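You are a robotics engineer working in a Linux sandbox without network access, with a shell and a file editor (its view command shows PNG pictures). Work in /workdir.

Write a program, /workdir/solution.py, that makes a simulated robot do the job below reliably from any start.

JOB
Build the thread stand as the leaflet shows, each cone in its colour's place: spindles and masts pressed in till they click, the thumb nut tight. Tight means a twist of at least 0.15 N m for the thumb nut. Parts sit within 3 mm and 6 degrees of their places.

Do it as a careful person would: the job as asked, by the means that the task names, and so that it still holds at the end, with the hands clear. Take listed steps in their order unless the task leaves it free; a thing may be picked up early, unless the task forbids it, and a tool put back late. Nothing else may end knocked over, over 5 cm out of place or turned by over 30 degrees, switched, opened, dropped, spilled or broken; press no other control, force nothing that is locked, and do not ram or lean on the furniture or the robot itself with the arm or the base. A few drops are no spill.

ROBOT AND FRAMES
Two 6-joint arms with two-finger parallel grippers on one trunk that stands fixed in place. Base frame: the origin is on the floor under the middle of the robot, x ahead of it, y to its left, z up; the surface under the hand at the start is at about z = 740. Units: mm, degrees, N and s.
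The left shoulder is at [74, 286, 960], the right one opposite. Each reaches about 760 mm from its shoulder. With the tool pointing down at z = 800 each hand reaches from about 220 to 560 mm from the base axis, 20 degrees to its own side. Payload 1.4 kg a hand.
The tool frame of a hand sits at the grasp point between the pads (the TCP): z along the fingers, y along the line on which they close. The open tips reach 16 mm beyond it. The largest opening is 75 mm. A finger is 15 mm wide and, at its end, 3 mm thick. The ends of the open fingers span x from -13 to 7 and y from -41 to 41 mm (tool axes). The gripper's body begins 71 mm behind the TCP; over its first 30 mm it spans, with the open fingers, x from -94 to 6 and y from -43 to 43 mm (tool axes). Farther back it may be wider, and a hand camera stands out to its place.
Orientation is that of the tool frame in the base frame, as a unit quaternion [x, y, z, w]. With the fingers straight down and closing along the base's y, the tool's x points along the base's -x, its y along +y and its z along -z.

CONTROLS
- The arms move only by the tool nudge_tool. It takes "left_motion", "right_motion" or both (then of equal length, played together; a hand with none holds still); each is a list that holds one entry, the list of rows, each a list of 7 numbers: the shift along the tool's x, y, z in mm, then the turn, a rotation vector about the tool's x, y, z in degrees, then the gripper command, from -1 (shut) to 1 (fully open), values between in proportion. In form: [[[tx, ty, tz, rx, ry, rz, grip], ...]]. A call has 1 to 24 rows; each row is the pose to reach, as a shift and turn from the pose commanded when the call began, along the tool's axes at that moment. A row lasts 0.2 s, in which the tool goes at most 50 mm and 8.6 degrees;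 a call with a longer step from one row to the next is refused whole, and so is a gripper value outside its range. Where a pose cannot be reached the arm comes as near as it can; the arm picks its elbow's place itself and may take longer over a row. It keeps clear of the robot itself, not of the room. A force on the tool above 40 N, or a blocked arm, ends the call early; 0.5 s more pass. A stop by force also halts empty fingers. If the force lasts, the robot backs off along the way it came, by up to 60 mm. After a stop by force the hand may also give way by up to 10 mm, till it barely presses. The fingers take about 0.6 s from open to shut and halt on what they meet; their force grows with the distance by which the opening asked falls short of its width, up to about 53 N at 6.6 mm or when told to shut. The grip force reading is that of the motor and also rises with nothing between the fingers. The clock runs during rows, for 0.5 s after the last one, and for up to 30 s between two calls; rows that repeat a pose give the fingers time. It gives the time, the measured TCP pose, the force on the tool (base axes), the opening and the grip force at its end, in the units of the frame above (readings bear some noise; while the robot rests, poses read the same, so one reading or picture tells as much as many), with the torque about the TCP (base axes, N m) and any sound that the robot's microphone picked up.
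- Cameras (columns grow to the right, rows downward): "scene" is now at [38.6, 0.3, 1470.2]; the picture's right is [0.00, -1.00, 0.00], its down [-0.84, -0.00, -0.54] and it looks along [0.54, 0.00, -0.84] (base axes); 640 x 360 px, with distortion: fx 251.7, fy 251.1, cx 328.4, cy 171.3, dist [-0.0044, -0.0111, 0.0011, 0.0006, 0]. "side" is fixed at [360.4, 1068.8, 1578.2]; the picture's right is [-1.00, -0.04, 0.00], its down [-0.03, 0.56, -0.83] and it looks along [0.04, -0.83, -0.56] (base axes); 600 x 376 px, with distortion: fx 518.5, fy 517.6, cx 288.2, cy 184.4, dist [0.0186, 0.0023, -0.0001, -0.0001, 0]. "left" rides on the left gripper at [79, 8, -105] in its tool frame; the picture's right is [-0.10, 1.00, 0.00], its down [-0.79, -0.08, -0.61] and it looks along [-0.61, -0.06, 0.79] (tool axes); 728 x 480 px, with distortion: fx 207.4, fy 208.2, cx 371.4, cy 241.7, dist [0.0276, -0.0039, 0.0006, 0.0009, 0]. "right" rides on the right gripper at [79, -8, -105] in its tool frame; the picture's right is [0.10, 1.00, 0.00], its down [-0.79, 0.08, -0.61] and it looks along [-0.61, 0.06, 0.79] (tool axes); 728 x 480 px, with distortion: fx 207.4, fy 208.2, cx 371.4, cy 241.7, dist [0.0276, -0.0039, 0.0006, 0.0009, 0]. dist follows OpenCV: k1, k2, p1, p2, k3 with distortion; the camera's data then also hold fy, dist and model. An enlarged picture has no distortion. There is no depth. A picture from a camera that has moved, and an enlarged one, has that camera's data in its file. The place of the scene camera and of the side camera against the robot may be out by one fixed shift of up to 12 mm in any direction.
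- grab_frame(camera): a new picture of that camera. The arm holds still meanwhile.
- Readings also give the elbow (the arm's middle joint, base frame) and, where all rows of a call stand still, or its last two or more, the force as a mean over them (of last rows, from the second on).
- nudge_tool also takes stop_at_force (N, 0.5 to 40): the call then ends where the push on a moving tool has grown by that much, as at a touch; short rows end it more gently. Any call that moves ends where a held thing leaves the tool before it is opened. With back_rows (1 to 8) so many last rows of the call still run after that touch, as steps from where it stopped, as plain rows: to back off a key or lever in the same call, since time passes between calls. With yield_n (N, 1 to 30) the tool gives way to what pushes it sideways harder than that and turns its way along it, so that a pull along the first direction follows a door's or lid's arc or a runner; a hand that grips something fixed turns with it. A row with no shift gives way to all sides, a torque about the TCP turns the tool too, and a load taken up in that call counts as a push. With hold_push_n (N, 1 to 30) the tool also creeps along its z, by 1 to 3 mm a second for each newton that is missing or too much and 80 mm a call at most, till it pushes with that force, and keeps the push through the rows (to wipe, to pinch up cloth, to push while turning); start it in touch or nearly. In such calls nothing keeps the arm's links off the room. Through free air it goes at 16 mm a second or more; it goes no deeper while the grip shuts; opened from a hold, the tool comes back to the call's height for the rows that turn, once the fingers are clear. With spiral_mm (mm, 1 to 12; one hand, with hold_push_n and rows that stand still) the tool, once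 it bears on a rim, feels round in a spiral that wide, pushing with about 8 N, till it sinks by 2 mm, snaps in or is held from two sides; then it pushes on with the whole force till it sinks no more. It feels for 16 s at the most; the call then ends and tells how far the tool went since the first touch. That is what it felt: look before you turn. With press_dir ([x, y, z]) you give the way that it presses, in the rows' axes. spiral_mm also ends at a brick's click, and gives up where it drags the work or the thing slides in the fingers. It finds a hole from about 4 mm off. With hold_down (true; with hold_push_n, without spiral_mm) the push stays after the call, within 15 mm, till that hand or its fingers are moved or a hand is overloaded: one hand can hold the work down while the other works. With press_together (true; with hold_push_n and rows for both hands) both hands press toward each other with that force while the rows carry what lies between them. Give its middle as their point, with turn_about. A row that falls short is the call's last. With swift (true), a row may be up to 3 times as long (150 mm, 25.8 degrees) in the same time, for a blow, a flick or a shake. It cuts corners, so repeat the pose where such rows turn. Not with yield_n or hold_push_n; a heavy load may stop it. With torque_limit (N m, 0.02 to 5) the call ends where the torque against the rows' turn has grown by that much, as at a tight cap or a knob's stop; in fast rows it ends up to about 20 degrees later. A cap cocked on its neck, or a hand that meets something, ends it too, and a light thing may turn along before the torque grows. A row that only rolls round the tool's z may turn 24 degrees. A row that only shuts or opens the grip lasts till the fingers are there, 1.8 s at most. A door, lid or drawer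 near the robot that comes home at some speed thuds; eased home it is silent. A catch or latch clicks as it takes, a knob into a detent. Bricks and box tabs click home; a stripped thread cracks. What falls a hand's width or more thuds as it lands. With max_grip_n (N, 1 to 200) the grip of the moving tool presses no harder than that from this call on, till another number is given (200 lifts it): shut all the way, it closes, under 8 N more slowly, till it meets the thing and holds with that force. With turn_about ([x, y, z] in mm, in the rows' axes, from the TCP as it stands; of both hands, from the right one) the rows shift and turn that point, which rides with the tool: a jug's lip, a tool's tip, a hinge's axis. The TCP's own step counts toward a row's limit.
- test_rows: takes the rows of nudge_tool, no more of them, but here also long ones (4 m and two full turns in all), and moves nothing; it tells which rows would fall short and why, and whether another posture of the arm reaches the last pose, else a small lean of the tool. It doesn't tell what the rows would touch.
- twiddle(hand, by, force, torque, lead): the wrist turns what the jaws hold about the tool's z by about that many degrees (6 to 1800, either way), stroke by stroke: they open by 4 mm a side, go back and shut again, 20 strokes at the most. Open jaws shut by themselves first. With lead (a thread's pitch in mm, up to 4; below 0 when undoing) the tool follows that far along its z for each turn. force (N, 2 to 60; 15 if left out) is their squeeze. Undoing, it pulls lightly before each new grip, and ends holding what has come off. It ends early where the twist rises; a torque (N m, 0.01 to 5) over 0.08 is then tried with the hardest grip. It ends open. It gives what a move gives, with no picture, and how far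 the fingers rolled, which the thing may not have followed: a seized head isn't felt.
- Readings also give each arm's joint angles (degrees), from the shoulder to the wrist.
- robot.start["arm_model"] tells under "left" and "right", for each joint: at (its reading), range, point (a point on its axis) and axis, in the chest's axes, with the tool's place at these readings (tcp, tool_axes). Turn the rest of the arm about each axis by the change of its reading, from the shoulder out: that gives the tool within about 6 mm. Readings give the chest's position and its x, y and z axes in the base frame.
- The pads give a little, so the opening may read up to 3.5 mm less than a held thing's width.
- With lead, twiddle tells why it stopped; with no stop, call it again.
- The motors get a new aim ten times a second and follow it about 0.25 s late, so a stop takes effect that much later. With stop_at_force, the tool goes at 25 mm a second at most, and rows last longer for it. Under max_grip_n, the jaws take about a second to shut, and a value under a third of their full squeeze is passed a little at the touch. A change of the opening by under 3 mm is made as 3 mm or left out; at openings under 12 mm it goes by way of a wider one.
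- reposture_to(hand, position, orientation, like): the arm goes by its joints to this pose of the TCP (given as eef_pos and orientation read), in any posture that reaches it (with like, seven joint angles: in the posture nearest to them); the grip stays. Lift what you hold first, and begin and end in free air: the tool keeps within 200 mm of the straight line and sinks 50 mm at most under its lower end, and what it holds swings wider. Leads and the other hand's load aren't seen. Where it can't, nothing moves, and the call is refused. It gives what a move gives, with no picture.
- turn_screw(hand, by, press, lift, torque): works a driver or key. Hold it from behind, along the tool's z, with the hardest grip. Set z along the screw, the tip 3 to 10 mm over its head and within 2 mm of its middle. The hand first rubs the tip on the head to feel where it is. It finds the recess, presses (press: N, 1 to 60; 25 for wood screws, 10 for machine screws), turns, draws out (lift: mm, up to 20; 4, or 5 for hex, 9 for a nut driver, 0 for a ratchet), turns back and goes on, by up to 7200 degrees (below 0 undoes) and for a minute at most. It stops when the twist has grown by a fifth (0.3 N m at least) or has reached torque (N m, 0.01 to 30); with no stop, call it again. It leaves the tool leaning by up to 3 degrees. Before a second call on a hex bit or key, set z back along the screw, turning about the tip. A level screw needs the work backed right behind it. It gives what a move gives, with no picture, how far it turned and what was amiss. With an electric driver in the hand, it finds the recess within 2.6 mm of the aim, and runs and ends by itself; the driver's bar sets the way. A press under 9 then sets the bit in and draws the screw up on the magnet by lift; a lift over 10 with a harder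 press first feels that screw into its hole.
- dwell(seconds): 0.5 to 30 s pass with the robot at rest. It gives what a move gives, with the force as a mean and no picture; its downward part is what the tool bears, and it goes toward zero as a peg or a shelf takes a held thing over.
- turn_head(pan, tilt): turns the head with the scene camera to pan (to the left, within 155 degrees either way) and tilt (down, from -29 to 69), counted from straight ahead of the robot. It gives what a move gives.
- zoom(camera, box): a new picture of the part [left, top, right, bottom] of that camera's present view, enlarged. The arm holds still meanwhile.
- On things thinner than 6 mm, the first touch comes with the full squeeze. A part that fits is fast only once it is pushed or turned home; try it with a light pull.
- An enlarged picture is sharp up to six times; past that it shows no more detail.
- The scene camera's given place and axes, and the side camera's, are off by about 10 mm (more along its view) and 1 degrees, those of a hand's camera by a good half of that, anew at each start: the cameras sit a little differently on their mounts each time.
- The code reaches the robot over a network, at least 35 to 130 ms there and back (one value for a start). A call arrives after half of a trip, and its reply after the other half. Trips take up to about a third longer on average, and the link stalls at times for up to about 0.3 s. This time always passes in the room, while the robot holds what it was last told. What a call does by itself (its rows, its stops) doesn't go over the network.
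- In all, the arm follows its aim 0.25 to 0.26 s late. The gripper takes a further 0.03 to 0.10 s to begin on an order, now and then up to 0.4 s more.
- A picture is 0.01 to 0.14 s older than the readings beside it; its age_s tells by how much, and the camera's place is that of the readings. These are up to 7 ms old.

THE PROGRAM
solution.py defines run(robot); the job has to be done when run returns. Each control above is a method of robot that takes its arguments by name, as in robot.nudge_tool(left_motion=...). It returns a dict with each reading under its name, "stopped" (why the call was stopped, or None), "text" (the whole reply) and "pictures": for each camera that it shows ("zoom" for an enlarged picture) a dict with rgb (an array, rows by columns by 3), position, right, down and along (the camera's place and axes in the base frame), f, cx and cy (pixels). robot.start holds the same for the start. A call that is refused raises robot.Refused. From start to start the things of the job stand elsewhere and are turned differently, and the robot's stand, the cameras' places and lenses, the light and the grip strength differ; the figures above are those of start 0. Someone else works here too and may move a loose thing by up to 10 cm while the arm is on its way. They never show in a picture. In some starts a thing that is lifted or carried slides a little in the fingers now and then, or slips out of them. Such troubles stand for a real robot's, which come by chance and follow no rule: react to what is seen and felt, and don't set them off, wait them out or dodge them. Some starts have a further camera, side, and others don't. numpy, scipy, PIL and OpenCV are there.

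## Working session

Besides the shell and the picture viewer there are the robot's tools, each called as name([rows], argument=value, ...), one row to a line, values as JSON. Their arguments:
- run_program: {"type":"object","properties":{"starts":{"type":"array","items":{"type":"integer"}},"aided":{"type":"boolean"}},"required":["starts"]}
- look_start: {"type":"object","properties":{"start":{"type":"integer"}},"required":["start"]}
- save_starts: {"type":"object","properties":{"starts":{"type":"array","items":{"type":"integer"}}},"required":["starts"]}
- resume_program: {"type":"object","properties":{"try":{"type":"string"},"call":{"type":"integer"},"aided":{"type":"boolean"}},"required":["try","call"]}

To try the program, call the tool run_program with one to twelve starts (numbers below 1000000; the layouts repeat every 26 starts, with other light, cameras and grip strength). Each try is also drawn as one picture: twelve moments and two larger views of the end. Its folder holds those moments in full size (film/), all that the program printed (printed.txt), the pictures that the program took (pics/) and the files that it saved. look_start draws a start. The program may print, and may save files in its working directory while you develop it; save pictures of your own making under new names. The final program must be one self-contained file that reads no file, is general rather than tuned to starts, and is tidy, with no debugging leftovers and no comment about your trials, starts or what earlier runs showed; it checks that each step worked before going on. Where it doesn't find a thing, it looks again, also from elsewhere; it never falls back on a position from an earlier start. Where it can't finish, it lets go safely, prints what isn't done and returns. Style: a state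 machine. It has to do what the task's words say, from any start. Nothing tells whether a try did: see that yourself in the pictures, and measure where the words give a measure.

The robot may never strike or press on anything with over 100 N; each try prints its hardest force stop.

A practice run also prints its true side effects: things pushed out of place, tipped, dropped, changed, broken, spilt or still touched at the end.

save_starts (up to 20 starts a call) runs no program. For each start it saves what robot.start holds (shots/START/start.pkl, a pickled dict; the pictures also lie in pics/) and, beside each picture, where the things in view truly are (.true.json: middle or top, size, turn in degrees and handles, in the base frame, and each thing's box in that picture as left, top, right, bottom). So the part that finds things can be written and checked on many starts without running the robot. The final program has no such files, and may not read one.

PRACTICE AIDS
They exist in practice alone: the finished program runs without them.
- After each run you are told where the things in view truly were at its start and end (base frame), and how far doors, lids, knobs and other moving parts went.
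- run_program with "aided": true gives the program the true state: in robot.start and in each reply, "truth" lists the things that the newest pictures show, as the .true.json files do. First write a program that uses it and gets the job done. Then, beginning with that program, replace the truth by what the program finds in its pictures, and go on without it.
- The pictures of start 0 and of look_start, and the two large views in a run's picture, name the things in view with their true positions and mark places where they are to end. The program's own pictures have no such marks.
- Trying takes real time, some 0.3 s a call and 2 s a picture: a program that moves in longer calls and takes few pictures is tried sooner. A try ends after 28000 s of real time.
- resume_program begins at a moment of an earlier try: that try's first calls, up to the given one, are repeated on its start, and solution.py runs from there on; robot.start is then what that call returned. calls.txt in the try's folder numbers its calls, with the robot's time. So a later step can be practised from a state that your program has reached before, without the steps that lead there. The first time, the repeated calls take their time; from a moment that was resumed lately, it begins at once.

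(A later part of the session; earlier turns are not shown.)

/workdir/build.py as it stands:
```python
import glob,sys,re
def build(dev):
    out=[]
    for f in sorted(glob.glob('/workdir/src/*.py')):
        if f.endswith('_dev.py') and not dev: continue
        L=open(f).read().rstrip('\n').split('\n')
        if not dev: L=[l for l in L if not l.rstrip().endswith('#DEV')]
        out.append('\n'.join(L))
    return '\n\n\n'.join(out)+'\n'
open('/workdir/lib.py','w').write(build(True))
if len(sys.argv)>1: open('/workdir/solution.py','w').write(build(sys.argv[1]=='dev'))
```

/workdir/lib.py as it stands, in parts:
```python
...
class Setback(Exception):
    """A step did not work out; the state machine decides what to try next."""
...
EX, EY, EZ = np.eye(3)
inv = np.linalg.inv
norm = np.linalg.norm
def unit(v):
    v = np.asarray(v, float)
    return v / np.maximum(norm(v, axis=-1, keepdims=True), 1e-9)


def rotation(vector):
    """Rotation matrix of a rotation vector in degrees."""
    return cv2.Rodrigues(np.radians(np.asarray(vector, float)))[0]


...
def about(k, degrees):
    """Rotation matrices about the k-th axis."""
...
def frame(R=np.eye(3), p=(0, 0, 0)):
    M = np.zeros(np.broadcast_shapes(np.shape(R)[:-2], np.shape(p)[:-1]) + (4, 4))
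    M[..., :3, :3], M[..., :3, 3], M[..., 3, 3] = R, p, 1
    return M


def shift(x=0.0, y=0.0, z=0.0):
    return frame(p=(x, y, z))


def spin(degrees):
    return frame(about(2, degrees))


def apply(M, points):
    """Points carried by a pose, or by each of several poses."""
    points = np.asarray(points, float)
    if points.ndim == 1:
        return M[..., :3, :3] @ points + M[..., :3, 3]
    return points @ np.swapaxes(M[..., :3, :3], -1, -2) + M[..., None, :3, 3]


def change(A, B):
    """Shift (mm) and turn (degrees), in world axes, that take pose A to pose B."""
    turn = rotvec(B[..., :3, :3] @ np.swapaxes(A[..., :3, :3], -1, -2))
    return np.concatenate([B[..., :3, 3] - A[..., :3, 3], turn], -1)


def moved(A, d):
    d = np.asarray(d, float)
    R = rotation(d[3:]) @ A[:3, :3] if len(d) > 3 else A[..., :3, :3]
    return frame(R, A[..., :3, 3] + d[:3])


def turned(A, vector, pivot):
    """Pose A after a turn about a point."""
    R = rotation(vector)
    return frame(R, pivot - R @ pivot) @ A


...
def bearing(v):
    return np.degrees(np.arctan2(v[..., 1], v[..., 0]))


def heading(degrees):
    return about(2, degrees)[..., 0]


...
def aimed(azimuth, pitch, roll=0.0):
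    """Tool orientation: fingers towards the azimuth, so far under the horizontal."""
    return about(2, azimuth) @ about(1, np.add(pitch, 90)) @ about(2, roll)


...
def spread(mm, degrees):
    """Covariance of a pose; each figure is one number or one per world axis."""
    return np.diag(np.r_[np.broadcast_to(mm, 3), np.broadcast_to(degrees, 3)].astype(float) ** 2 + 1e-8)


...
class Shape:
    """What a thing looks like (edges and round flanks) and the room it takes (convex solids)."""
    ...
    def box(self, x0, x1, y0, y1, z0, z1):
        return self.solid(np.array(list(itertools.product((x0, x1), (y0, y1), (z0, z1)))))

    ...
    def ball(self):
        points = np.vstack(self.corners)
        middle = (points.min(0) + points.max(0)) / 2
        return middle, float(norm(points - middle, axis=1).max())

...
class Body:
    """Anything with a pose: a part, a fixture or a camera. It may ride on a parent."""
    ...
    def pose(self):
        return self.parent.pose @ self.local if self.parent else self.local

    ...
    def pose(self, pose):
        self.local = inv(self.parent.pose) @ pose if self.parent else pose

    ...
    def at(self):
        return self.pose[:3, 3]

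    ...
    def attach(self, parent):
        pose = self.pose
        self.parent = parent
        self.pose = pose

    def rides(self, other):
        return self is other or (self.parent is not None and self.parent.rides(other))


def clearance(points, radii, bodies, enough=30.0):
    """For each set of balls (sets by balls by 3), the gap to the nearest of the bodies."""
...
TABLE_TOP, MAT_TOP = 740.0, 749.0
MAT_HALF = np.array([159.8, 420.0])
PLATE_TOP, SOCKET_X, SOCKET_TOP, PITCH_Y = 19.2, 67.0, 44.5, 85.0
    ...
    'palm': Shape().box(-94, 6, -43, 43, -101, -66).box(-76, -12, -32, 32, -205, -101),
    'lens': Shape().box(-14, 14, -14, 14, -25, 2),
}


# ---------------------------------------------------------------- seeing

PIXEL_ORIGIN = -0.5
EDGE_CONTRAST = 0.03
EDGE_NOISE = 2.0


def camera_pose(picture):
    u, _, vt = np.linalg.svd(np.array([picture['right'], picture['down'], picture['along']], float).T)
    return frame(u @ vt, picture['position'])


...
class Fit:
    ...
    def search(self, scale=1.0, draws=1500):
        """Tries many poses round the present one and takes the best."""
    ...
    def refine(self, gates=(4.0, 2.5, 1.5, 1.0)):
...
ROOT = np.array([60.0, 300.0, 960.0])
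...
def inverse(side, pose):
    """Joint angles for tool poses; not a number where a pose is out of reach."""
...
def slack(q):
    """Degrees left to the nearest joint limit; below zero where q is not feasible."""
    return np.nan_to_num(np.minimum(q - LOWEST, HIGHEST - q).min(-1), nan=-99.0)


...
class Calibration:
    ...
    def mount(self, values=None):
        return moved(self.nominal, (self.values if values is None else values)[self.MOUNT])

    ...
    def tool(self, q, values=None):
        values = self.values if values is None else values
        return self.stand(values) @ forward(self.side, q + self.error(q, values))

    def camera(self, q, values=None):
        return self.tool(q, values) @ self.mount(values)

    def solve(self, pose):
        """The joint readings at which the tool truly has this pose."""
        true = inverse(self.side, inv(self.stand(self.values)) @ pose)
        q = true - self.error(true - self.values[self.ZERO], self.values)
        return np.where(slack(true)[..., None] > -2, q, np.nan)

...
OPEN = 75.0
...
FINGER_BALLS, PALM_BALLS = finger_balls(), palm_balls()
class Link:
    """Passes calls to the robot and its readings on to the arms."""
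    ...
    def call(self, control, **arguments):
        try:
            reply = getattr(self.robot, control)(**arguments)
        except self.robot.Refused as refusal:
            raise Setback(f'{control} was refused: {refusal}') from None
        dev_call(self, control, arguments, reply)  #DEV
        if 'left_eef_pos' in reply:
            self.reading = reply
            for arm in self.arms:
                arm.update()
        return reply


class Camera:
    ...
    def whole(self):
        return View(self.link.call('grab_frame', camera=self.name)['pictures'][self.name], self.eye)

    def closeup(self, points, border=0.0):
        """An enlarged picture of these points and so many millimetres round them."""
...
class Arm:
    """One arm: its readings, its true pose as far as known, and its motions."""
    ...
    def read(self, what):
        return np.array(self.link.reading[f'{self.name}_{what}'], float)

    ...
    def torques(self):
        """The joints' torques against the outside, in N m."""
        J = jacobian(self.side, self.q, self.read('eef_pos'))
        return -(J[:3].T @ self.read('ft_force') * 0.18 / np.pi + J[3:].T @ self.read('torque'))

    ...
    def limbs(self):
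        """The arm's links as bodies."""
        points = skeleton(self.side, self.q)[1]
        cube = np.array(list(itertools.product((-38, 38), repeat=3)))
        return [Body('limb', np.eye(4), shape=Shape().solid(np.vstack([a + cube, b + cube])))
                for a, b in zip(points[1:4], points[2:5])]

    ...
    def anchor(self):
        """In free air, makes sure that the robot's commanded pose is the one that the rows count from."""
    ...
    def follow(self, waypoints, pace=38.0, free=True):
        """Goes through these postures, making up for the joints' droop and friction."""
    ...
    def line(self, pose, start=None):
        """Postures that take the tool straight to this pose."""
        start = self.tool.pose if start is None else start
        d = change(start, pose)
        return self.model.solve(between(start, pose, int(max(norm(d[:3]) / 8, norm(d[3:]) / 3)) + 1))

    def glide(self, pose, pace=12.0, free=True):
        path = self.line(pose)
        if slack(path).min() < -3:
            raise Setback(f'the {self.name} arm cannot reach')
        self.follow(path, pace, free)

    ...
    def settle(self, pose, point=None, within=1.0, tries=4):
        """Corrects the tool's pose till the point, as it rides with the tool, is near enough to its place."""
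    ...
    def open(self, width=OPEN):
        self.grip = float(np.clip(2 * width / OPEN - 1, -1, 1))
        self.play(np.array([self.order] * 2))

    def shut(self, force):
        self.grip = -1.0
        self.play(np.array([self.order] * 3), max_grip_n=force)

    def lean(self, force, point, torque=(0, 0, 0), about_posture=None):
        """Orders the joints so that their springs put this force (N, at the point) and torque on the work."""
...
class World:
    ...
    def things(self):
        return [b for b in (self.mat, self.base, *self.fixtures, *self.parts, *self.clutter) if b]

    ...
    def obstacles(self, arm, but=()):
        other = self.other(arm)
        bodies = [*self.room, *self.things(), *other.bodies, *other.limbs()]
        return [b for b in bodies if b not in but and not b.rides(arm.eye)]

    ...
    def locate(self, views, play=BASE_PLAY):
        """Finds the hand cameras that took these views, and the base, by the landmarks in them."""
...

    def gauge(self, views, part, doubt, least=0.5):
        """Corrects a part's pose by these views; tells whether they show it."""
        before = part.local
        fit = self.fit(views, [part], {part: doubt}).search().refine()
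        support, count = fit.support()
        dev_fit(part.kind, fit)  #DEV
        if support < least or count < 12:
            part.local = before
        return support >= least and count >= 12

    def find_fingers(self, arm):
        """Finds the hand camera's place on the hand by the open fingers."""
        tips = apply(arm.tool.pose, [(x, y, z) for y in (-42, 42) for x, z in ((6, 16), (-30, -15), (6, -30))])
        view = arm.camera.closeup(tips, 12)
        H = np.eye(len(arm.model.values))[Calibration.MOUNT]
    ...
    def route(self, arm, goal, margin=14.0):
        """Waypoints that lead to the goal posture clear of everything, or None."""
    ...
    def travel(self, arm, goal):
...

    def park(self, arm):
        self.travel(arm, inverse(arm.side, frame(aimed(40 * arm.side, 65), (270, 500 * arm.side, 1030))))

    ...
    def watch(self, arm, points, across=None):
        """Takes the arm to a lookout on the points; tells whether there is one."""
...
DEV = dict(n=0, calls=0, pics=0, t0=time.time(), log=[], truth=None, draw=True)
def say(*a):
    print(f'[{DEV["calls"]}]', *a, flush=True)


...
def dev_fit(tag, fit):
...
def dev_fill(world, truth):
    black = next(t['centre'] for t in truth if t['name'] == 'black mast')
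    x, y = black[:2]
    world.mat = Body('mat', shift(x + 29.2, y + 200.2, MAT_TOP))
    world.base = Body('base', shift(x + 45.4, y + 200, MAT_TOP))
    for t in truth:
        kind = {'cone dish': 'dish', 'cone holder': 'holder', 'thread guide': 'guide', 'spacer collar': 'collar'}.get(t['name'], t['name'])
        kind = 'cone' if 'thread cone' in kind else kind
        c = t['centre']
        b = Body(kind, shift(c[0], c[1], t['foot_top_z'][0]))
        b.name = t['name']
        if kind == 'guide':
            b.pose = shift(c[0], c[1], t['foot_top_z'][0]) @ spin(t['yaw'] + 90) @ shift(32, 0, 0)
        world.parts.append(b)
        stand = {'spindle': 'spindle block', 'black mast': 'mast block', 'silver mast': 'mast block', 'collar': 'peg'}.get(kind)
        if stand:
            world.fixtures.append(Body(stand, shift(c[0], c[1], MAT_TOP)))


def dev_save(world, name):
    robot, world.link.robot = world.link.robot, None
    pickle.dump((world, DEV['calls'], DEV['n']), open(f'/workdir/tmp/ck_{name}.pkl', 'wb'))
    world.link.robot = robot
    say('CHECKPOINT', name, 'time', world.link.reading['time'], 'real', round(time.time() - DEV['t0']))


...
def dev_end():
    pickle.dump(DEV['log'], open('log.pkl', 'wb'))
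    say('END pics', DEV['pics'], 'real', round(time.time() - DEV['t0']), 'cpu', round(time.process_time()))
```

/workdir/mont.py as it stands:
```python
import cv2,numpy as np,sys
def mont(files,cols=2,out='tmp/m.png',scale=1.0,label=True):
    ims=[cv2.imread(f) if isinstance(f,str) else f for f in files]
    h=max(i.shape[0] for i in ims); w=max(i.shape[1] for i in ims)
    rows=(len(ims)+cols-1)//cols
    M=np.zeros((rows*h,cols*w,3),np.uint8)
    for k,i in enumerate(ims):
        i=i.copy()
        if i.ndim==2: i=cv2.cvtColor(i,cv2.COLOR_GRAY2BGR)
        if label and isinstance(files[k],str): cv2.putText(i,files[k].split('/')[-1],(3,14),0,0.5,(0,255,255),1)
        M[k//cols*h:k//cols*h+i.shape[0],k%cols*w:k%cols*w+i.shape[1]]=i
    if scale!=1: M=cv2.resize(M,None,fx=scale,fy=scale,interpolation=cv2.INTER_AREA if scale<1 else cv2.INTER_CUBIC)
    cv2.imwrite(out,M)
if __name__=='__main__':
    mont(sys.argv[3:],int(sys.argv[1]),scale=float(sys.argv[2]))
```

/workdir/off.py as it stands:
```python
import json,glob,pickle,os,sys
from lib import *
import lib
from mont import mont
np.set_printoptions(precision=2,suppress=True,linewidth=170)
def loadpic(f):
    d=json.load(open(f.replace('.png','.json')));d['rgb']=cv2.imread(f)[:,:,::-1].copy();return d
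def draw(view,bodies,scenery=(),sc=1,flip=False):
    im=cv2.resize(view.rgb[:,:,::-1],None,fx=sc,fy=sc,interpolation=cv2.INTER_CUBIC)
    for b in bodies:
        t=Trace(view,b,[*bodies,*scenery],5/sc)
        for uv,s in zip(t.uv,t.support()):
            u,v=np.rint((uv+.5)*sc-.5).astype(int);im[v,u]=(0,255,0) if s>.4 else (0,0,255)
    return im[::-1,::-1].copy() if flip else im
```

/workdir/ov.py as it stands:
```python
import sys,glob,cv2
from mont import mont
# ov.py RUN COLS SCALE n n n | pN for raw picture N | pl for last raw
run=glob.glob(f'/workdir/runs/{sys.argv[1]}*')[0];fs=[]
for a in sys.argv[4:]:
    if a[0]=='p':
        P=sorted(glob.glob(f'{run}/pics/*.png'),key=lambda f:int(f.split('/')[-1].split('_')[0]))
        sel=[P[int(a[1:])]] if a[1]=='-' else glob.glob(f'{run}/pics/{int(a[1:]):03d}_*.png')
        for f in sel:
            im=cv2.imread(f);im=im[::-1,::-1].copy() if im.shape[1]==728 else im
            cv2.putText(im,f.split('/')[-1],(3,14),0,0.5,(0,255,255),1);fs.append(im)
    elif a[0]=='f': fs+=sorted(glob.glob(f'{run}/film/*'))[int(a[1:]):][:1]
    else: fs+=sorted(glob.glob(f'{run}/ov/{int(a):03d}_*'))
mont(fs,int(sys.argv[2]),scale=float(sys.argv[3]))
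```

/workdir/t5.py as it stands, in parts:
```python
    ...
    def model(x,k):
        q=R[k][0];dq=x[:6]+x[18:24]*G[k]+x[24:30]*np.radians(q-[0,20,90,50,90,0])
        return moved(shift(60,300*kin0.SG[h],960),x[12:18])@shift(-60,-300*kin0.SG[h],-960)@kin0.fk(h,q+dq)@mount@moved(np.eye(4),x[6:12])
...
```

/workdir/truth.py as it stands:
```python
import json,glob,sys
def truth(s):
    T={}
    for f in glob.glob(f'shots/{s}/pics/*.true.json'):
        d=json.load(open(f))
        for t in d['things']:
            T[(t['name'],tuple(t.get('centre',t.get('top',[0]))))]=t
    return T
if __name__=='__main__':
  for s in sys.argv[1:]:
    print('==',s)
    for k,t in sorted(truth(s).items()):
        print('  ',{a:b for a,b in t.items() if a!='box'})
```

resume_program(try="010_start1", call=42)

```text
start 1: the program ran to its end; ended at 127 s after 43 calls; force stops 0; side effects: none; picture: runs/012_start1/film.png
truly, at the start (base frame, mm): cone dish middle [503.0, 395.0, 754.0], turned 61.0 degrees; cone holder middle [514.0, 306.0, 771.0], turned -113.0 degrees; navy thread cone middle [676.0, 207.0, 801.0], turned 72.0 degrees; cone dish middle [712.0, 342.0, 751.0], turned -7.0 degrees; cone holder middle [410.0, 318.0, 771.0], turned -15.0 degrees; pink thread cone middle [411.0, 186.0, 801.0], turned -107.0 degrees; cone dish middle [450.0, -99.0, 754.0], turned 82.0 degrees; cone holder middle [420.0, 400.0, 771.0], turned 134.0 degrees; yellow thread cone middle [597.0, 459.0, 792.0], turned -64.0 degrees; thread guide middle [630.0, -341.0, 757.0], turned -91.0 degrees; spacer collar middle [430.0, -365.0, 761.0], turned -90.0 degrees; spindle middle [430.0, -190.0, 802.0], turned -90.0 degrees; spindle middle [430.0, -245.0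, 802.0], turned -90.0 degrees; spindle middle [430.0, -300.0, 802.0], turned -90.0 degrees; black mast middle [505.0, -200.0, 818.0], turned -90.0 degrees; silver mast middle [505.0, -275.0, 826.0], turned -90.0 degrees
truly, at the end (base frame, mm): cone dish middle [503.0, 395.0, 754.0], turned 61.0 degrees; cone holder middle [514.0, 306.0, 771.0], turned -113.0 degrees; navy thread cone middle [676.0, 207.0, 801.0], turned 72.0 degrees; cone dish middle [713.0, 342.0, 751.0], turned -7.0 degrees; cone holder middle [410.0, 318.0, 771.0], turned -15.0 degrees; pink thread cone middle [411.0, 186.0, 801.0], turned -108.0 degrees; cone dish middle [450.0, -99.0, 754.0], turned 81.0 degrees; cone holder middle [420.0, 400.0, 771.0], turned 134.0 degrees; yellow thread cone middle [597.0, 459.0, 792.0], turned -64.0 degrees; thread guide middle [630.0, -341.0, 757.0], turned -91.0 degrees; spacer collar middle [430.0, -365.0, 761.0], turned -90.0 degrees; spindle middle [550.0, 85.0, 805.0], turned -70.0 degrees; spindle middle [430.0, -245.0, 802.0], turned -90.0 degrees; spindle middle [430.0, -300.0, 802.0], turned -90.0 degrees; black mast middle [505.0, -200.0, 818.0], turned -90.0 degrees; silver mast middle [505.0, -275.0, 826.0], turned -90.0 degrees
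[-0.07 -0.32 -0.21 -0.08 -0.2   0.19] tq/K [-0.01 -0.26  0.04  1.07 -0.04 -0.09]
[60] -3 [ 0.49  0.25  1.28  0.23 -0.45 18.35] F [-2.9 -1.8  1.9] [ 0.    0.02 -0.01] dq [-0.06  0.8  -0.14 -0.39 -0.15  0.26] tq/K [-0.16  0.49 -0.12 -2.4   0.4  -0.19]
[62] 4 [-0.1   0.12  0.47  0.29 -0.44 18.39] F [0.6 0.9 3.2] [-0.04  0.04 -0.01] dq [-0.05  1.47  1.23  1.94 -0.03  0.04] tq/K [-0.14  1.45  1.    2.63  0.28 -0.11]
[64] 8 [-0.5  -0.73 -0.79  0.32 -0.43 18.25] F [-0.5 -0.9  7.3] [-0.04  0.04  0.  ] dq [-0.01  3.42  1.58  4.75 -0.03 -0.06] tq/K [ 0.18  3.03  1.72  3.02 -0.34  0.1 ]
[66] 12 [-1.34 -1.23 -2.37  0.14 -0.1  18.29] F [ 0.5 -0.1 10.9] [-0.12  0.06  0.01] dq [-0.02  4.8   3.14  6.53  0.02 -0.04] tq/K [ 0.17  4.66  2.85  6.03 -0.49  0.33]
[68] 15 [-2.31 -2.37 -3.75  0.1  -0.02 18.31] F [ 1.2  0.2 14.8] [-0.09  0.06 -0.05] dq [0.01 6.37 3.13 8.71 0.08 0.  ] tq/K [ 0.3   6.42  4.03  9.09 -0.75  0.01]
[69] TEXT nudge_tool heard: snap
[70] 18 [-3.26 -2.81 -5.94 -0.13  0.4  18.26] F [-0.9 -1.5 17.2] [-0.06  0.07  0.02] dq [-0.02  7.14  4.68  9.74  0.05 -0.07] tq/K [ 0.26  7.19  4.15  7.62 -0.36  0.2 ]
[72] 21 [-4.96 -2.75 -7.52 -0.31  0.57 18.35] F [-1.9 -1.2 20. ] [-0.02  0.01  0.04] dq [-0.15  8.41  5.27 11.47 -0.01 -0.06] tq/K [-0.13  8.37  4.8   8.85  0.48  0.12]
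[74] 24 [ -5.92  -4.98 -10.12  -0.44   0.94  18.23] F [-1.7 -1.4 22.7] [ 0.02 -0.04 -0.01] dq [-0.02  9.66  5.73 13.2   0.07 -0.09] tq/K [ 0.03  9.55  5.53 10.54  0.1  -0.06]
[76] 27 [ -7.62  -6.2  -15.84  -0.82   1.28  18.29] F [-2.  -1.3 24.8] [ 0.03 -0.04  0.01] dq [-0.09 10.51  6.3  15.12 -0.04  0.  ] tq/K [-0.1  10.4   6.   11.32  0.41 -0.04]
[78] 30 [ -8.29  -7.04 -17.43  -0.83   1.43  18.32] F [-1.8 -2.1 27.1] [ 0.06 -0.13  0.  ] dq [-0.04 11.83  6.74 17.05  0.07  0.03] tq/K [ 0.24 11.4   6.58 12.6  -0.45  0.22]
[81] 0 [ 0.8   1.05  0.45  0.35 -0.57 18.17] F [-0.5 -1.4  0. ] [0.01 0.01 0.02] dq [-0.1  -0.48  0.54 -0.36 -0.23 -0.16] tq/K [ 0.34 -0.12 -0.23 -1.28 -0.62  0.23]
[85] fit20 locate sup 0.79/428 lens[0.4 0.2 -1.7 -0.1 -0.1 -0.2] base[0.1 -1.1 0.0 0.0 -0.0 0.2]
[85] fit21 spindle sup 0.77/171 spindle[0.1 0.1 1.2 0.3 -0.3 -0.0]
[85] own [ 0.14  0.12  1.23  0.31 -0.33  0.  ]
[85] fit22 locate sup 0.81/1050 lens[-1.1 -1.3 -0.2 0.0 0.0 0.1] lens[0.3 0.8 -0.1 0.0 0.0 -0.0] base[-0.2 0.8 0.0 -0.0 -0.0 -0.3]
[85] fit23 spindle sup 0.81/322 spindle[-0.1 -0.0 -0.2 -0.3 0.4 0.0]
[85] both [0.08 0.11 0.99 0.02 0.08 0.  ]
[85] CHECKPOINT sp2 time 126.4 real 135
[85] END pics 4 real 135 cpu 1
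```

```bash
cd /workdir
cat > src/55_plan.py <<'E'
# ---------------------------------------------------------------- choosing grips

def lying(foot_radius, top_radius, length):
    """The pose of a tapered part on its side."""
    slope = np.degrees(np.arctan2(foot_radius - top_radius, length))
    return frame(about(1, 90 + slope), (0, 0, foot_radius * np.cos(np.radians(slope))))


def capsized(height):
    return frame(about(1, 180), (0, 0, height))


class Kind:
    """How parts of one kind are held, how they may rest, and how they go into their places.

    A hold is a point on the part, the bearing from which the fingers come, the part's width there,
    the point between the fingers that meets it, and a price.
    """

    def __init__(self, name, turn, holds, pitch, force, rests, lead, within, drop=0.0, snaps=False):
        self.name = name
        self.spins = spin(np.arange(0, 360, turn))
        self.round = turn < 90
        self.holds, self.pitch, self.force, self.rests = holds, pitch, force, rests
        self.lead, self.within, self.drop, self.snaps = lead, within, drop, snaps

    @functools.cached_property
    def grips(self):
        """Tool poses in the part's axes, their widths and their prices."""
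        part, found = [Body(self.name, np.eye(4))], []
        for point, azimuth, width, pad, price in self.holds:
            pitch = self.pitch + np.arange(-180, 180, 7.5)
            R = aimed(azimuth, pitch)
            tools = frame(R, np.subtract(point, R @ np.array(pad, float)))
            finger = FINGER_BALLS + (0, width / 2 + 7, 0, 0)
            balls = np.vstack([finger, finger * (1, -1, 1, 1), PALM_BALLS, (84, 0, -111, 28)])
            free = clearance(apply(tools, balls[:, :3]), balls[:, 3], part) > 1
            prices = price + np.minimum(((pitch - self.pitch) / 22) ** 2, 5)
            found += [(t, width, p) for t, p in zip(tools[free], prices[free])]
        return tuple(np.array(x) for x in zip(*found))


FLAT = np.eye(4)
DEEP, MIDWAY, TIP = (-2, 0, 2), (0, 0, 7), (2, 0, 11)
GUIDE_HOLDS = [(point, azimuth + way, width, pad, price) for way in (0, 180) for point, azimuth, width, pad, price in (
    ((0, 0, 11), 0, 23.5, MIDWAY, 0), ((-30, 0, 8), 0, 15.2, TIP, 1.5),
    ((-SOCKET_X, -30, 8), 90, 18, TIP, 4), ((-SOCKET_X, 30, 8), 90, 18, TIP, 4))]
KINDS = {kind.name: kind for kind in (
    Kind('spindle', 10, [((0, 0, 52), 0, 8, DEEP, 0), ((0, 0, 52), 0, 8, (3, 0, 13), 3)],
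         pitch=50, force=200, rests=[frame(about(1, 92), (0, 0, 7.3))], lead=14, within=1.1, snaps=True),
    Kind('dish', 10, [((0, 0, 8.5), 0, 58, TIP, 0), ((-7, 0, 8.5), 0, 57, TIP, 4)],
         pitch=45, force=20, rests=[FLAT, capsized(11)], lead=86, within=2.0, drop=24),
    Kind('holder', 11.25, [((0, 0, 32), 0, 29, DEEP, 0), ((0, 0, 30), 0, 28, MIDWAY, 1.5)],
         pitch=45, force=25, rests=[FLAT, lying(15.9, 12.6, 40), capsized(45)], lead=83, within=1.5, drop=24),
    Kind('cone', 10, [((0, 0, 72), 0, 44, DEEP, 0), ((0, 0, 55), 0, 47, DEEP, 1), ((0, 0, 86), 0, 42, MIDWAY, 2)],
         pitch=40, force=25, rests=[FLAT, lying(27.9, 19.6, 96)], lead=83, within=2.5, drop=6),
    Kind('black mast', 90, [((0, 0, 118), 0, 18, DEEP, 0), ((0, 0, 122), 0, 18, MIDWAY, 1), ((0, 0, 80), 0, 18, TIP, 3)],
         pitch=42, force=200, rests=[frame(about(1, 90), (0, 0, 9))], lead=22.5, within=1.0, snaps=True),
    Kind('silver mast', 90, [((0, 0, 55), 0, 16, DEEP, 0), ((0, 0, 80), 0, 16, DEEP, 1), ((0, 0, 65), 0, 16, TIP, 3)],
         pitch=42, force=200, rests=[frame(about(1, 90), (0, 0, 8))], lead=22.5, within=1.0, snaps=True),
    Kind('guide', 360, GUIDE_HOLDS,
         pitch=45, force=40, rests=[FLAT, frame(about(1, 184), (0, 0, 15.8))], lead=36.3, within=1.0),
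    Kind('collar', 10, [((0, 0, 5.5), 0, 22, TIP, 0), ((0, 0, 6), 0, 22, (3, 0, 13), 2)],
         pitch=45, force=25, rests=[FLAT], lead=20.5, within=0.7, drop=6),
    Kind('nut', 10, [((0, 0, 10.5), 0, 25, (1, 0, 9), 0)],
         pitch=45, force=25, rests=[FLAT, capsized(14.2)], lead=12.5, within=0.7),
)}


def opening(width):
    return min(OPEN, width + 22)


class Reach:
    """One checked way to hold a part at a site: by which arm and grip, and from where the hand comes."""

    def __init__(self, arm, grip, width, tool, standoff, drop, price):
        self.arm, self.grip, self.width, self.tool = arm, grip, width, tool
        self.standoff, self.drop, self.price = standoff, drop, price


class Site:
    """A pose of a part, and the price of each way (arm and grip) to hold it there.

    The part leaves or enters the site straight along its axis by `lift`, or else straight up.
    """

    def __init__(self, world, part, pose, lift=0.0, drop=0.0):
        self.world, self.part, self.pose, self.drop = world, part, pose, drop
        self.rise = pose[:3, 2] * (lift + 10) if lift else EZ * 20
        kind = KINDS[part.kind]
        self.grips, self.widths, prices = kind.grips
        self.tools = pose @ kind.spins @ self.grips[:, None]
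        self.prices = np.concatenate([self.estimate(arm) + prices[:, None] / 2 for arm in world.arms])
        self.price = self.prices.min(1)
        self.reaches = {}

    def estimate(self, arm):
        tools = self.tools
        outward = unit((self.pose[:3, 3] - ROOT * (1, arm.side, 1)) * (1, 1, 0))
        likely = ((tools[..., 2, 2] < 0.05) & (np.abs(tools[..., 2, 1]) < 0.62) & (tools[..., :3, 2] @ outward > -0.6)
                  & (apply(tools, arm.model.mount()[:3, 3])[..., 2] > TABLE_TOP + 12))
        prices = np.full(tools.shape[:2], np.inf)
        if likely.any():
            q = arm.model.solve(np.stack([tools[likely], moved(tools[likely], self.rise)]))
            room = slack(q).min(0)
            price = (8 / (np.maximum(room, 0) + 2) + ((q[0, :, 4] - 90) / 60) ** 2 + (q[0, :, 5] / 130) ** 2
                     + (tools[likely][:, 2, 1] / 0.4) ** 2)
            prices[likely] = np.where(room > 0, price, np.inf)
        return prices

    def check(self, way):
        """Looks for a free approach for this way of holding, and settles its price."""
        arm, grip = self.world.arms[way // len(self.grips)], way % len(self.grips)
        spins = [k for k in np.argsort(self.prices[way]) if np.isfinite(self.prices[way, k])][:14]
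        best = None
        for k in spins:
            if best and self.prices[way, k] >= best.price:
                break
            reach = self.approach(arm, grip, self.tools[grip, k], self.prices[way, k])
            if reach and (not best or reach.price < best.price):
                best = reach
        self.reaches[way] = best
        self.price[way] = best.price if best else np.inf

    def approach(self, arm, grip, tool, price):
        width, other = self.widths[grip], self.world.other(arm)
        rest = [b for b in self.world.obstacles(arm, [self.part]) if b.kind != 'limb' and not b.rides(other.eye)]
        floors = [b for b in rest if b.kind in ('table', 'mat', 'base')]
        rest = [b for b in rest if b not in floors]

        def room(tools, gap, extra=()):
            q = arm.model.solve(np.array(tools))
            if slack(q).min() < 0:
                return -1.0
            balls = arm.balls(q, gap)
            if clearance(*balls, floors).min() < 0.4:
                return -1.0
            return clearance(*balls, [*rest, *extra]).min()

        for drop in np.arange(0, self.drop + 1, 3):
            low = moved(tool, unit(self.rise) * drop)
            gap = min(room([low], opening(width)), room([moved(tool, self.rise * t) for t in (0.5, 1)], width))
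            if gap > 1.5:
                break
        else:
            return None
        itself = [Body(self.part.kind, self.pose)]
        for standoff in (-45 * tool[:3, 2], 40 * unit(EZ - tool[:3, 2]), 40 * EZ, -45 * unit(tool[:3, 2] * (1, 1, 0))):
            way_in = room([moved(low, standoff * t) for t in (0.25, 0.5, 0.75, 1)], opening(width), itself)
            if way_in > 1.5:
                return Reach(arm, self.grips[grip], width, tool, standoff, drop, price + 6 / min(gap, way_in) + drop / 8)
        return None


def cheapest_chain(sites):
    """The ways and sites that take a part from the first site to the second; None if there are none."""
    count = len(sites)
    for _ in range(900):
        prices = np.array([site.price for site in sites]) + 4
        graph = np.full((count + prices.shape[1],) * 2, np.inf)
        graph[:count, count:], graph[count:, :count] = prices, prices.T
        length, after = dijkstra(graph, indices=1, return_predecessors=True)
        if not np.isfinite(length[0]):
            return None
        chain = [0]
        while chain[-1] != 1:
            chain.append(after[chain[-1]])
        links = [(sites[min(pair)], max(pair) - count) for pair in zip(chain, chain[1:])]
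        unchecked = [(site, way) for site, way in links if way not in site.reaches]
        if not unchecked:
            return [(site, site.reaches[way]) for site, way in links]
        for site, way in unchecked:
            site.check(way)
    return None


def spare_sites(world, part, count=60):
    """Free places within easy reach where the part could be put down for a new grip."""
    kind, draw = KINDS[part.kind], world.dice.uniform
    others = [b for b in world.things() if b not in (part, world.mat)]
    front = world.mat.at[0] - MAT_HALF[0]
    poses = []
    for rest in kind.rests[:2]:
        spots = np.c_[draw(front + 25, 620, 700), draw(-560, 560, 700), np.full(700, MAT_TOP)]
        tried = frame(about(2, draw(0, 360, 700)), spots) @ frame(p=-apply(rest, part.shape.ball[0]) * (1, 1, 0)) @ rest
        beads = apply(tried, part.shape.beads)
        beyond = (np.abs(apply(inv(world.mat.pose), beads)[..., :2]) - MAT_HALF).max(2)
        tried[beyond.min(1) > 0, 2, 3] -= MAT_TOP - TABLE_TOP
        flat = ((beyond.max(1) < -5) | (beyond.min(1) > 12)) & (beads[..., 0].min(1) > front + 5)
        room = clearance(beads, 0.0, others, 60.0)
        distance = norm(np.abs(spots[:, :2]) - ROOT[:2], axis=1)
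        order = np.argsort(np.abs(distance - 380) / 4 - room + draw(0, 25, 700))
        share = 10 if kind.round and rest is FLAT else count
        poses += [tried[k] for k in order if flat[k] and room[k] > 14][:share]
    return [Site(world, part, pose) for pose in poses]


def plan(world, part, seat):
    """The part's next move: how to take it, and where and how to put it."""
    kind = KINDS[part.kind]
    sites = [Site(world, part, part.pose, part.sunk), Site(world, part, seat, kind.lead, kind.drop)]
    chain = cheapest_chain(sites)
    if not chain or chain[0][1].price + chain[1][1].price > 13:
        chain = cheapest_chain(sites + spare_sites(world, part))
    return chain
E
cat > tplan.py <<'E'
from off import *
import time,sys
class Fake:
    class Refused(Exception): pass
    def __init__(s,start): s.start=pickle.load(open(f'shots/{start}/start.pkl','rb'))
from truth import truth
def make(s):
    w=World(Link(Fake(s)));dev_fill(w,list(truth(s).values()))
    for a in w.arms:
        a.q=inverse(a.side, frame(aimed(40 * a.side, 65), (270, 500 * a.side, 1030)));a.eye.pose=a.model.camera(a.q)
    w.parts.append(Body('nut',shift(w.base.at[0]-100,w.base.at[1]-120,MAT_TOP)));w.parts[-1].name='nut'
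    return w
SE=[('spindle',0,y,6) for y in(85,0,-85)]+[('dish',0,y,20) for y in(85,0,-85)]+[('holder',0,y,23) for y in(85,0,-85)]+[('cone',0,y,23) for y in(85,0,-85)]+[('black mast',67,0,22.5),('silver mast',67,0,132),('guide',67,0,243.7),('collar',67,0,259.5),('nut',67,0,267.5)]
def desc(site,r):
    z=r.tool[:3,2];return f'{r.arm.name[0]} p{np.degrees(np.arcsin(-z[2])):.0f} az{bearing(z):.0f} d{r.drop:.0f} ${r.price:.1f}'
if __name__=='__main__':
  for s in map(int,sys.argv[1:]):
    w=make(s);print('==',s,w.base.at)
    for p in w.parts: p.sunk={'spindle':14,'black mast':22,'silver mast':22}.get(p.kind,0)
    for kind,x,y,z in SE:
        p=min((p for p in w.parts if p.kind==kind and not p.parent),key=lambda p:norm(p.at-w.base.at))
        t=time.process_time();seat=w.base.pose@shift(x,y,z);c=plan(w,p,seat)
        print(f'{kind:12s}{p.at[:2].round()} {time.process_time()-t:.1f}s',' | '.join(desc(*l) for l in c) if c else 'NONE')
        p.attach(w.base);p.pose=seat
E
python3 build.py; python3 tplan.py 1 0 2
```

```text
== 1 [550.4   0.  749. ]
spindle     [ 430. -190.] 1.1s l p50 az-50 d0 $1.2 | l p50 az-10 d0 $1.2
spindle     [ 430. -245.] 1.1s r p50 az10 d0 $1.3 | r p50 az30 d0 $1.2
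spindle     [ 430. -300.] 1.1s r p50 az0 d0 $1.3 | r p50 az20 d0 $1.1
dish        [450. -99.] 1.3s l p45 az-50 d0 $1.1 | l p45 az-10 d0 $1.1
dish        [712. 342.] 0.4s l p45 az0 d0 $1.2 | l p45 az-20 d0 $1.1
dish        [503. 395.] 0.5s l p45 az10 d0 $1.1 | l p45 az-20 d0 $1.2
holder      [514. 306.] 1.3s l p45 az11 d0 $0.9 | l p45 az-11 d0 $1.1
holder      [410. 318.] 1.0s l p45 az0 d0 $1.1 | l p45 az-22 d0 $1.1
holder      [420. 400.] 0.6s l p45 az0 d0 $1.0 | l p45 az-45 d0 $1.2
cone        [411. 186.] 1.0s r p40 az60 d0 $0.7 | r p40 az40 d0 $0.8
cone        [676. 207.] 0.9s l p40 az-10 d0 $0.7 | l p40 az-10 d0 $0.8
cone        [597. 459.] 0.8s l p40 az20 d0 $0.7 | l p40 az-10 d0 $1.0
black mast  [ 505. -200.] 0.1s r p34 az0 d0 $0.9 | r p34 az0 d0 $1.1
silver mast [ 505. -275.] 0.0s r p34 az0 d0 $0.9 | r p34 az0 d0 $1.1
guide       [ 662. -342.] 0.9s NONE
collar      [ 430. -365.] 0.3s NONE
nut         [ 450. -120.] 0.3s NONE
== 0 [ 500.4 -100.   749. ]
spindle     [ 380. -290.] 1.2s l p35 az-60 d0 $1.3 | l p35 az-30 d0 $1.3
spindle     [ 380. -345.] 1.2s r p58 az-10 d0 $1.4 | r p58 az30 d0 $1.2
spindle     [ 380. -400.] 1.0s r p58 az-10 d0 $1.4 | r p58 az10 d0 $1.2
dish        [568. 101.] 1.3s l p45 az-20 d0 $1.0 | l p45 az-40 d0 $1.0
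dish        [356. 257.] 1.2s r p45 az70 d0 $1.1 | r p45 az20 d0 $1.1
dish        [357. 343.] 0.8s l p45 az70 d0 $2.1 | l p45 az-30 d0 $4.3
holder      [326.  29.] 1.6s r p45 az45 d0 $0.8 | r p45 az22 d0 $1.1
holder      [523. 180.] 0.9s l p45 az0 d0 $0.8 | l p45 az-45 d0 $1.1
holder      [720. 309.] 0.4s l p38 az0 d0 $0.8 | l p38 az-34 d0 $1.3
cone        [702. 185.] 0.6s l p40 az-20 d0 $0.8 | l p40 az-40 d0 $0.7
cone        [518. 258.] 1.2s l p40 az-10 d0 $0.7 | l p40 az-10 d0 $1.0
cone        [473. 371.] 0.8s l p33 az10 d0 $0.9 | l p33 az-20 d0 $1.3
black mast  [ 455. -300.] 0.1s r p42 az0 d0 $0.8 | r p42 az0 d0 $0.8
silver mast [ 455. -375.] 0.1s r p42 az0 d0 $0.9 | r p42 az0 d0 $0.8
guide       [ 568. -502.] 0.0s r p45 az18 d0 $1.0 | r p45 az0 d0 $1.1
collar      [ 380. -465.] 0.3s r p45 az-30 d0 $1.1 | r p45 az10 d0 $1.0
nut         [ 400. -220.] 0.2s r p45 az10 d0 $1.1 | r p45 az20 d0 $0.9
== 2 [550.4  50.  749. ]
spindle     [ 430. -140.] 1.1s l p50 az-50 d0 $1.2 | l p50 az-20 d0 $1.1
spindle     [ 430. -195.] 1.3s l p50 az-50 d0 $1.3 | l p50 az-20 d0 $1.1
spindle     [ 430. -250.] 1.2s r p50 az10 d0 $1.3 | r p50 az30 d0 $1.1
dish        [445. 172.] 1.0s l p45 az-20 d0 $1.2 | l p45 az-20 d0 $1.0
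dish        [688. 282.] 0.6s l p45 az-10 d0 $1.1 | l p45 az-20 d0 $1.0
dish        [390. 288.] 1.2s r p38 az60 d0 $1.2 | r p38 az20 d0 $1.1
holder      [430.  -8.] 1.1s l p45 az-45 d0 $0.7 | l p45 az-22 d0 $1.1
holder      [602. 256.] 0.8s l p45 az0 d0 $0.7 | l p45 az-22 d0 $1.1
holder      [484. 398.] 0.6s l p45 az0 d0 $0.8 | l p45 az-34 d0 $1.1
cone        [678. 447.] 0.4s l p40 az10 d0 $0.7 | l p40 az-20 d0 $0.7
cone        [549. 513.] 0.9s l p40 az20 d0 $0.7 | l p40 az-10 d0 $0.7
cone        [425. 547.] 0.9s l p40 az30 d0 $0.8 | l p40 az-10 d0 $0.9
black mast  [ 505. -150.] 0.1s r p34 az0 d0 $0.9 | r p34 az0 d0 $1.5
silver mast [ 505. -225.] 0.0s r p27 az0 d0 $1.1 | r p27 az0 d0 $1.5
guide       [ 619. -311.] 0.6s r p52 az33 d0 $1.0 | r p52 az53 d0 $1.8 | r p45 az-37 d0 $2.8 | r p45 az80 d0 $2.9 | l p38 az-10 d0 $2.0 | l p38 az0 d0 $2.1
collar      [ 430. -315.] 2.7s r p45 az0 d0 $1.9 | r p45 az49 d0 $1.7 | l p38 az-11 d0 $2.0 | l p38 az-20 d0 $2.2
nut         [450. -70.] 0.1s l p38 az-40 d0 $0.7 | l p38 az-20 d0 $1.1
```

```bash
cd /workdir && python3 - <<'E'
s=open('src/25_parts.py').read()
s=s.replace("    'lens': Shape().box(-14, 14, -14, 14, -25, 2),\n}","""    'lens': Shape().box(-14, 14, -14, 14, -25, 2),
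}


class Part(Body):
    \"\"\"A part to be fitted; `sunk` is how deep it stands in a block or in its place.\"\"\"

    def __init__(self, name, pose, sunk=0.0):
        super().__init__('cone' if name.endswith('cone') else name, pose)
        self.name = name
        self.sunk = sunk

    @property
    def corners(self):
        return apply(self.pose, self.shape.beads)""")
open('src/25_parts.py','w').write(s)
s=open('src/95_dev.py').read()
s=s.replace("""        b = Body(kind, shift(c[0], c[1], t['foot_top_z'][0]))
        b.name = t['name']
""","""        b = Part(t['name'].replace(' thread', '') if kind == 'cone' else kind, shift(c[0], c[1], t['foot_top_z'][0]), {'spindle': 14, 'black mast': 22, 'silver mast': 22}.get(kind, 0))
        if 3 < t['tilt'] < 20 and kind == 'dish':
            rel = apply(inv(world.mat.pose), c)[:2]
            k = np.argmax(np.abs(rel) - MAT_HALF)
            b.pose = frame(rotation(np.cross(EZ, np.eye(3)[k] * np.sign(rel[k])) * t['tilt']), c) @ shift(z=-5.5)
""").replace("@ spin(t['yaw'] + 90) @ shift(32, 0, 0)","@ spin(t['yaw'] + 90) @ shift(32, 0, 0)")
open('src/95_dev.py','w').write(s)
s=open('src/50_world.py').read()
s=s.replace('''    def park(self, arm):''','''    def make_way(self, arm, tools):
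        """Parks the other arm if it is too near to these tool poses."""
        other = self.other(arm)
        q = arm.model.solve(np.array(tools))
        if slack(q).min() < -3:
            raise Setback(f'the {arm.name} arm cannot reach')
        if clearance(*arm.balls(q, OPEN), [*other.bodies, *other.limbs()]).min() < 25 or self.route(arm, q[0]) is None:
            self.park(other)

    def park(self, arm):''')
s=s.replace('''    def gauge(self, views, part, doubt, least=0.5):
        """Corrects a part's pose by these views; tells whether they show it."""
        before = part.local
        fit = self.fit(views, [part], {part: doubt}).search().refine()
        support, count = fit.support()
        dev_fit(part.kind, fit)  #DEV
        if support < least or count < 12:
            part.local = before
        return support >= least and count >= 12
''','''    def gauge(self, views, part, doubt, least=0.5):
        """Corrects a part's pose by these views; tells whether they show it."""
        before, found = part.local, []
        for phase in (0, 11, 22, -11) if part.kind == 'holder' else (0,):
            part.local = before @ spin(phase)
            fit = self.fit(views, [part], {part: doubt}).search().refine()
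            support, count = fit.support()
            found.append((support * (count >= 12), part.local))
        support, pose = max(found, key=lambda entry: entry[0])
        part.local = pose  #DEV
        dev_fit(part.kind, fit)  #DEV
        part.local = pose if support >= least else before
        return support >= least
''')
open('src/50_world.py','w').write(s)
E
cat > src/60_steps.py <<'E'
# ---------------------------------------------------------------- handling

class Lost(Setback):
    """A part is not where it was thought to be."""


RESTING = spread((4, 4, 1), (2, 2, 3))
IN_HAND = spread(2.5, 4)
SEATED = spread((1.2, 1.2, 3), (2, 2, 1.5))


def nearest_tool(part, pose, grip, like):
    """The tool's pose with this grip on the part at this pose, spun as its symmetry allows to be most like another."""
    kind = KINDS[part.kind]
    tools = pose @ (spin(np.arange(360.0)) if kind.round else kind.spins) @ grip
    return tools[np.argmax((tools[:, :3, :3] * like[:3, :3]).sum((1, 2)))]


def carrying(arm, pose, like):
    """The tool's pose that brings its load to this pose."""
    return nearest_tool(arm.load, pose, inv(arm.load.pose) @ arm.tool.pose, like)


def take(world, part, site, reach):
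    """Looks at the part from close by, grips it and lifts it."""
    arm, kind = reach.arm, KINDS[part.kind]
    start = moved(reach.tool, reach.standoff)
    world.make_way(arm, [start, reach.tool])
    arm.grip = 2 * opening(reach.width) / OPEN - 1
    world.travel(arm, arm.model.solve(start))
    view = arm.camera.closeup(part.corners, 30)
    world.locate([view])
    if not world.gauge([view], part, RESTING):
        raise Lost(f'the {part.name} is not where it was seen')
    tool = nearest_tool(part, part.pose, reach.grip, reach.tool)
    say('take', part.name, desc(reach), 'shift', change(reach.tool, tool))  #DEV
    if norm(change(reach.tool, tool)[:3]) > 10:
        raise Setback(f'the {part.name} has shifted')
    near = moved(tool, reach.standoff * 0.6)
    arm.follow(np.vstack([arm.line(near), arm.line(tool, near)]), 14.0)
    arm.settle(tool, within=1.3, tries=3)
    arm.shut(kind.force)
    say('gap', arm.gap, 'miss', change(tool, arm.tool.pose))  #DEV
    if not -5 < arm.gap - reach.width < 4.5:
        back_off(arm, reach)
        raise Setback(f'the grip on the {part.name} missed')
    part.pose = moved(part.pose, arm.tool.pose[:3, 1] * apply(inv(arm.tool.pose), tool[:3, 3])[1] * -1)
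    part.attach(arm.eye)
    arm.load = part
    arm.glide(moved(arm.tool.pose, site.rise), 8.0, free=False)
    part.sunk = 0.0


def back_off(arm, reach):
    arm.open(opening(reach.width))
    arm.glide(moved(arm.tool.pose, reach.standoff), 16.0)


def sight(world, part, arms, points, doubt):
    """Pictures of the points by these arms correct the cameras' poses and the part's."""
    views = [arm.camera.closeup(points, 22) for arm in arms]
    world.locate(views)
    return world.gauge(views, part, doubt)


def wiggle(arm, tool, pivot, radius, twist=0.0):
    """Feels round in a spiral about this tool pose."""
    t = np.linspace(0, 1, 37)
    size = np.minimum(t * 1.25, (1 - t) * 5)
    poses = [moved(turned(tool, EZ * twist * s * np.sin(a * 0.07), pivot), heading(a * 10) * radius * s)
             for a, s in zip(t * 108, size)]
    path = arm.model.solve(np.array(poses))
    if slack(path).min() > -3:
        arm.follow(path, 1.0 + radius * 0.6, free=False)


def press(arm, part):
    """Pushes the held part straight down, harder and harder, till it snaps in."""
    posture, point = arm.q, part.at
    heard = len(arm.link.heard)
    for force in (8, 13, 18, 23, 28, 33):
        arm.lean(-EZ * force, point, about_posture=posture)
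        if any('snap' in sound or 'click' in sound for sound in arm.link.heard[heard:]):
            break
    say('pressed', force, arm.link.heard[heard:], arm.read('ft_force'))  #DEV
    arm.lean(-EZ, point, about_posture=posture)
    return any('snap' in sound or 'click' in sound for sound in arm.link.heard[heard:])


def insert(world, seat, reach):
    """Brings the held part over its place (given in the base's axes), lines it up by sight and lowers it."""
    arm = reach.arm
    part, other = arm.load, world.other(arm)
    kind = KINDS[part.kind]

    def tool_at(height):
        return carrying(arm, world.base.pose @ seat @ shift(z=height), reach.tool)

    def height():
        return apply(inv(world.base.pose @ seat), part.at)[2]

    def lower(level, spare):
        arm.glide(tool_at(level - spare), 12.0 if height() - level > 30 else 4.0, free=False)
        for radius in (2.5, 5.0):
            if height() < level + 2:
                break
            say('wiggle', radius, height())  #DEV
            wiggle(arm, tool_at(height() - 9), part.at, radius, 0 if kind.round else radius)
        say('lowered', level, change(world.base.pose @ seat, part.pose), arm.read('ft_force'))  #DEV
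        return height() < level + 2

    world.make_way(arm, [tool_at(kind.lead + 10), tool_at(reach.drop)])
    world.travel(arm, arm.model.solve(tool_at(kind.lead + 10)))
    entry = apply(world.base.pose @ seat, [(0, 0, kind.lead + z) for z in (1, 3, 5)])
    eyes = [arm]
    if kind.within < 1.8 and world.watch(other, entry, (entry[0] - arm.eye.at) * (1, 1, 0)):
        eyes.append(other)
    for _ in range(3):
        for _ in range(3):
            if not sight(world, part, eyes, np.vstack([entry, part.corners]), IN_HAND):
                raise Setback(f'the {part.name} cannot be made out in the hand')
            off = change(arm.tool.pose, tool_at(kind.lead + 2.5))
            arm.settle(tool_at(kind.lead + 2.5), part.at, kind.within * 0.7, 5)
            say('aligned', off, change(world.base.pose @ seat, part.pose))  #DEV
            if norm(off[:2]) < 6 and norm(off[3:]) < 4:
                break
        if part.kind == 'nut':
            return
        if lower(kind.lead - 6, 2) and lower(max(reach.drop, 3 * kind.snaps), 4 * kind.snaps + (reach.drop == 0)):
            if not kind.snaps or press(arm, part):
                return
        arm.glide(tool_at(kind.lead + 6), 8.0, free=False)
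    raise Setback(f'the {part.name} does not go into its place')


def let_go(world, reach, pose, parent=None):
    arm = reach.arm
    part = arm.load
    arm.open(opening(reach.width))
    arm.load = None
    part.attach(parent)
    part.pose = pose
    arm.glide(moved(arm.tool.pose, reach.standoff), 16.0)
E
cat >> src/95_dev.py <<'E'


def desc(r):
    z = r.tool[:3, 2]
    return f'{r.arm.name[0]} p{np.degrees(np.arcsin(-z[2])):.0f} az{bearing(z):.0f} d{r.drop:.0f} ${r.price:.1f}'
E
python3 - <<'E'
s=open('/workdir/src/45_robot.py').read()
s=s.replace("        if 'left_eef_pos' in reply:\n","        self.heard += [line for line in reply['text'].splitlines() if line.startswith('heard')]\n        if 'left_eef_pos' in reply:\n")
open('/workdir/src/45_robot.py','w').write(s)
s=open('/workdir/tplan.py').read()
s=s.replace("Body('nut',","Part('nut',").replace("def desc(site,r):","def desc0(site,r):").replace("desc(*l)","desc(l[1])")
open('/workdir/tplan.py','w').write(s)
E
cat > exp.py <<'E'
from lib import *
SE=[('spindle',0,y,6) for y in(85,0,-85)]+[('dish',0,y,20) for y in(85,0,-85)]+[('holder',0,y,23) for y in(85,0,-85)]+[(n+' cone',0,y,23) for n,y in(('navy',85),('pink',0),('yellow',-85))]+[('black mast',67,0,22.5),('silver mast',67,0,132),('guide',67,0,243.7),('collar',67,0,259.5),('nut',67,0,267.5)]
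def begin(robot):
    w=World(Link(robot))
    for a in w.arms: w.park(a)
    w.link.call('grab_frame',camera='scene');dev_fill(w,DEV['truth'])
    for a in w.arms:
        w.find_fingers(a)
        for p,az,pi,ro in (((420,200,960),-10,70,0),((520,120,980),-40,55,30),((480,330,950),-30,65,-50)):
            M=frame(aimed(az*a.side,pi,ro*a.side),np.multiply(p,(1,a.side,1))+(0,-50,30))
            w.travel(a,a.model.solve(M))
            w.locate([a.camera.whole()])
        w.park(a)
    return w
def step(w,k):
    name,*s=SE[k];seat=shift(*s)
    p=min((p for p in w.parts if p.name==name and not p.parent),key=lambda p:norm(p.at-w.base.at))
    c=plan(w,p,w.base.pose@seat);say('STEP',k,name,[desc(l[1]) for l in c])
    take(w,p,*c[0]);r=c[1][1];insert(w,seat,r)
    if name=='nut': return r
    pose=w.base.pose@seat
    sp=np.round(bearing((inv(pose)@p.pose)[:3,0])/(1 if KINDS[p.kind].round else 90))*(1 if KINDS[p.kind].round else 90)
    let_go(w,r,pose@spin(sp),w.base)
    p.attach(None);ok=sight(w,p,[r.arm],p.corners,SEATED);p.attach(w.base)
    say('SEATED',name,ok,change(w.base.pose@seat@spin(sp),p.pose),'time',w.link.reading['time'])
E
cat > solution.py <<'E'
import sys
sys.path.insert(0,'/workdir')
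from exp import *
def run(robot):
  try:
    w=begin(robot);dev_save(w,'a0')
    for k in range(16):
        step(w,k);dev_save(w,f'a{k+1}')
  finally: dev_end()
E
python3 build.py; (for i in $(seq 60); do sleep 10; top -bn1 | head -12 | tail -6; done > tmp/top.txt 2>&1 &)
```

```text
(no output)
```

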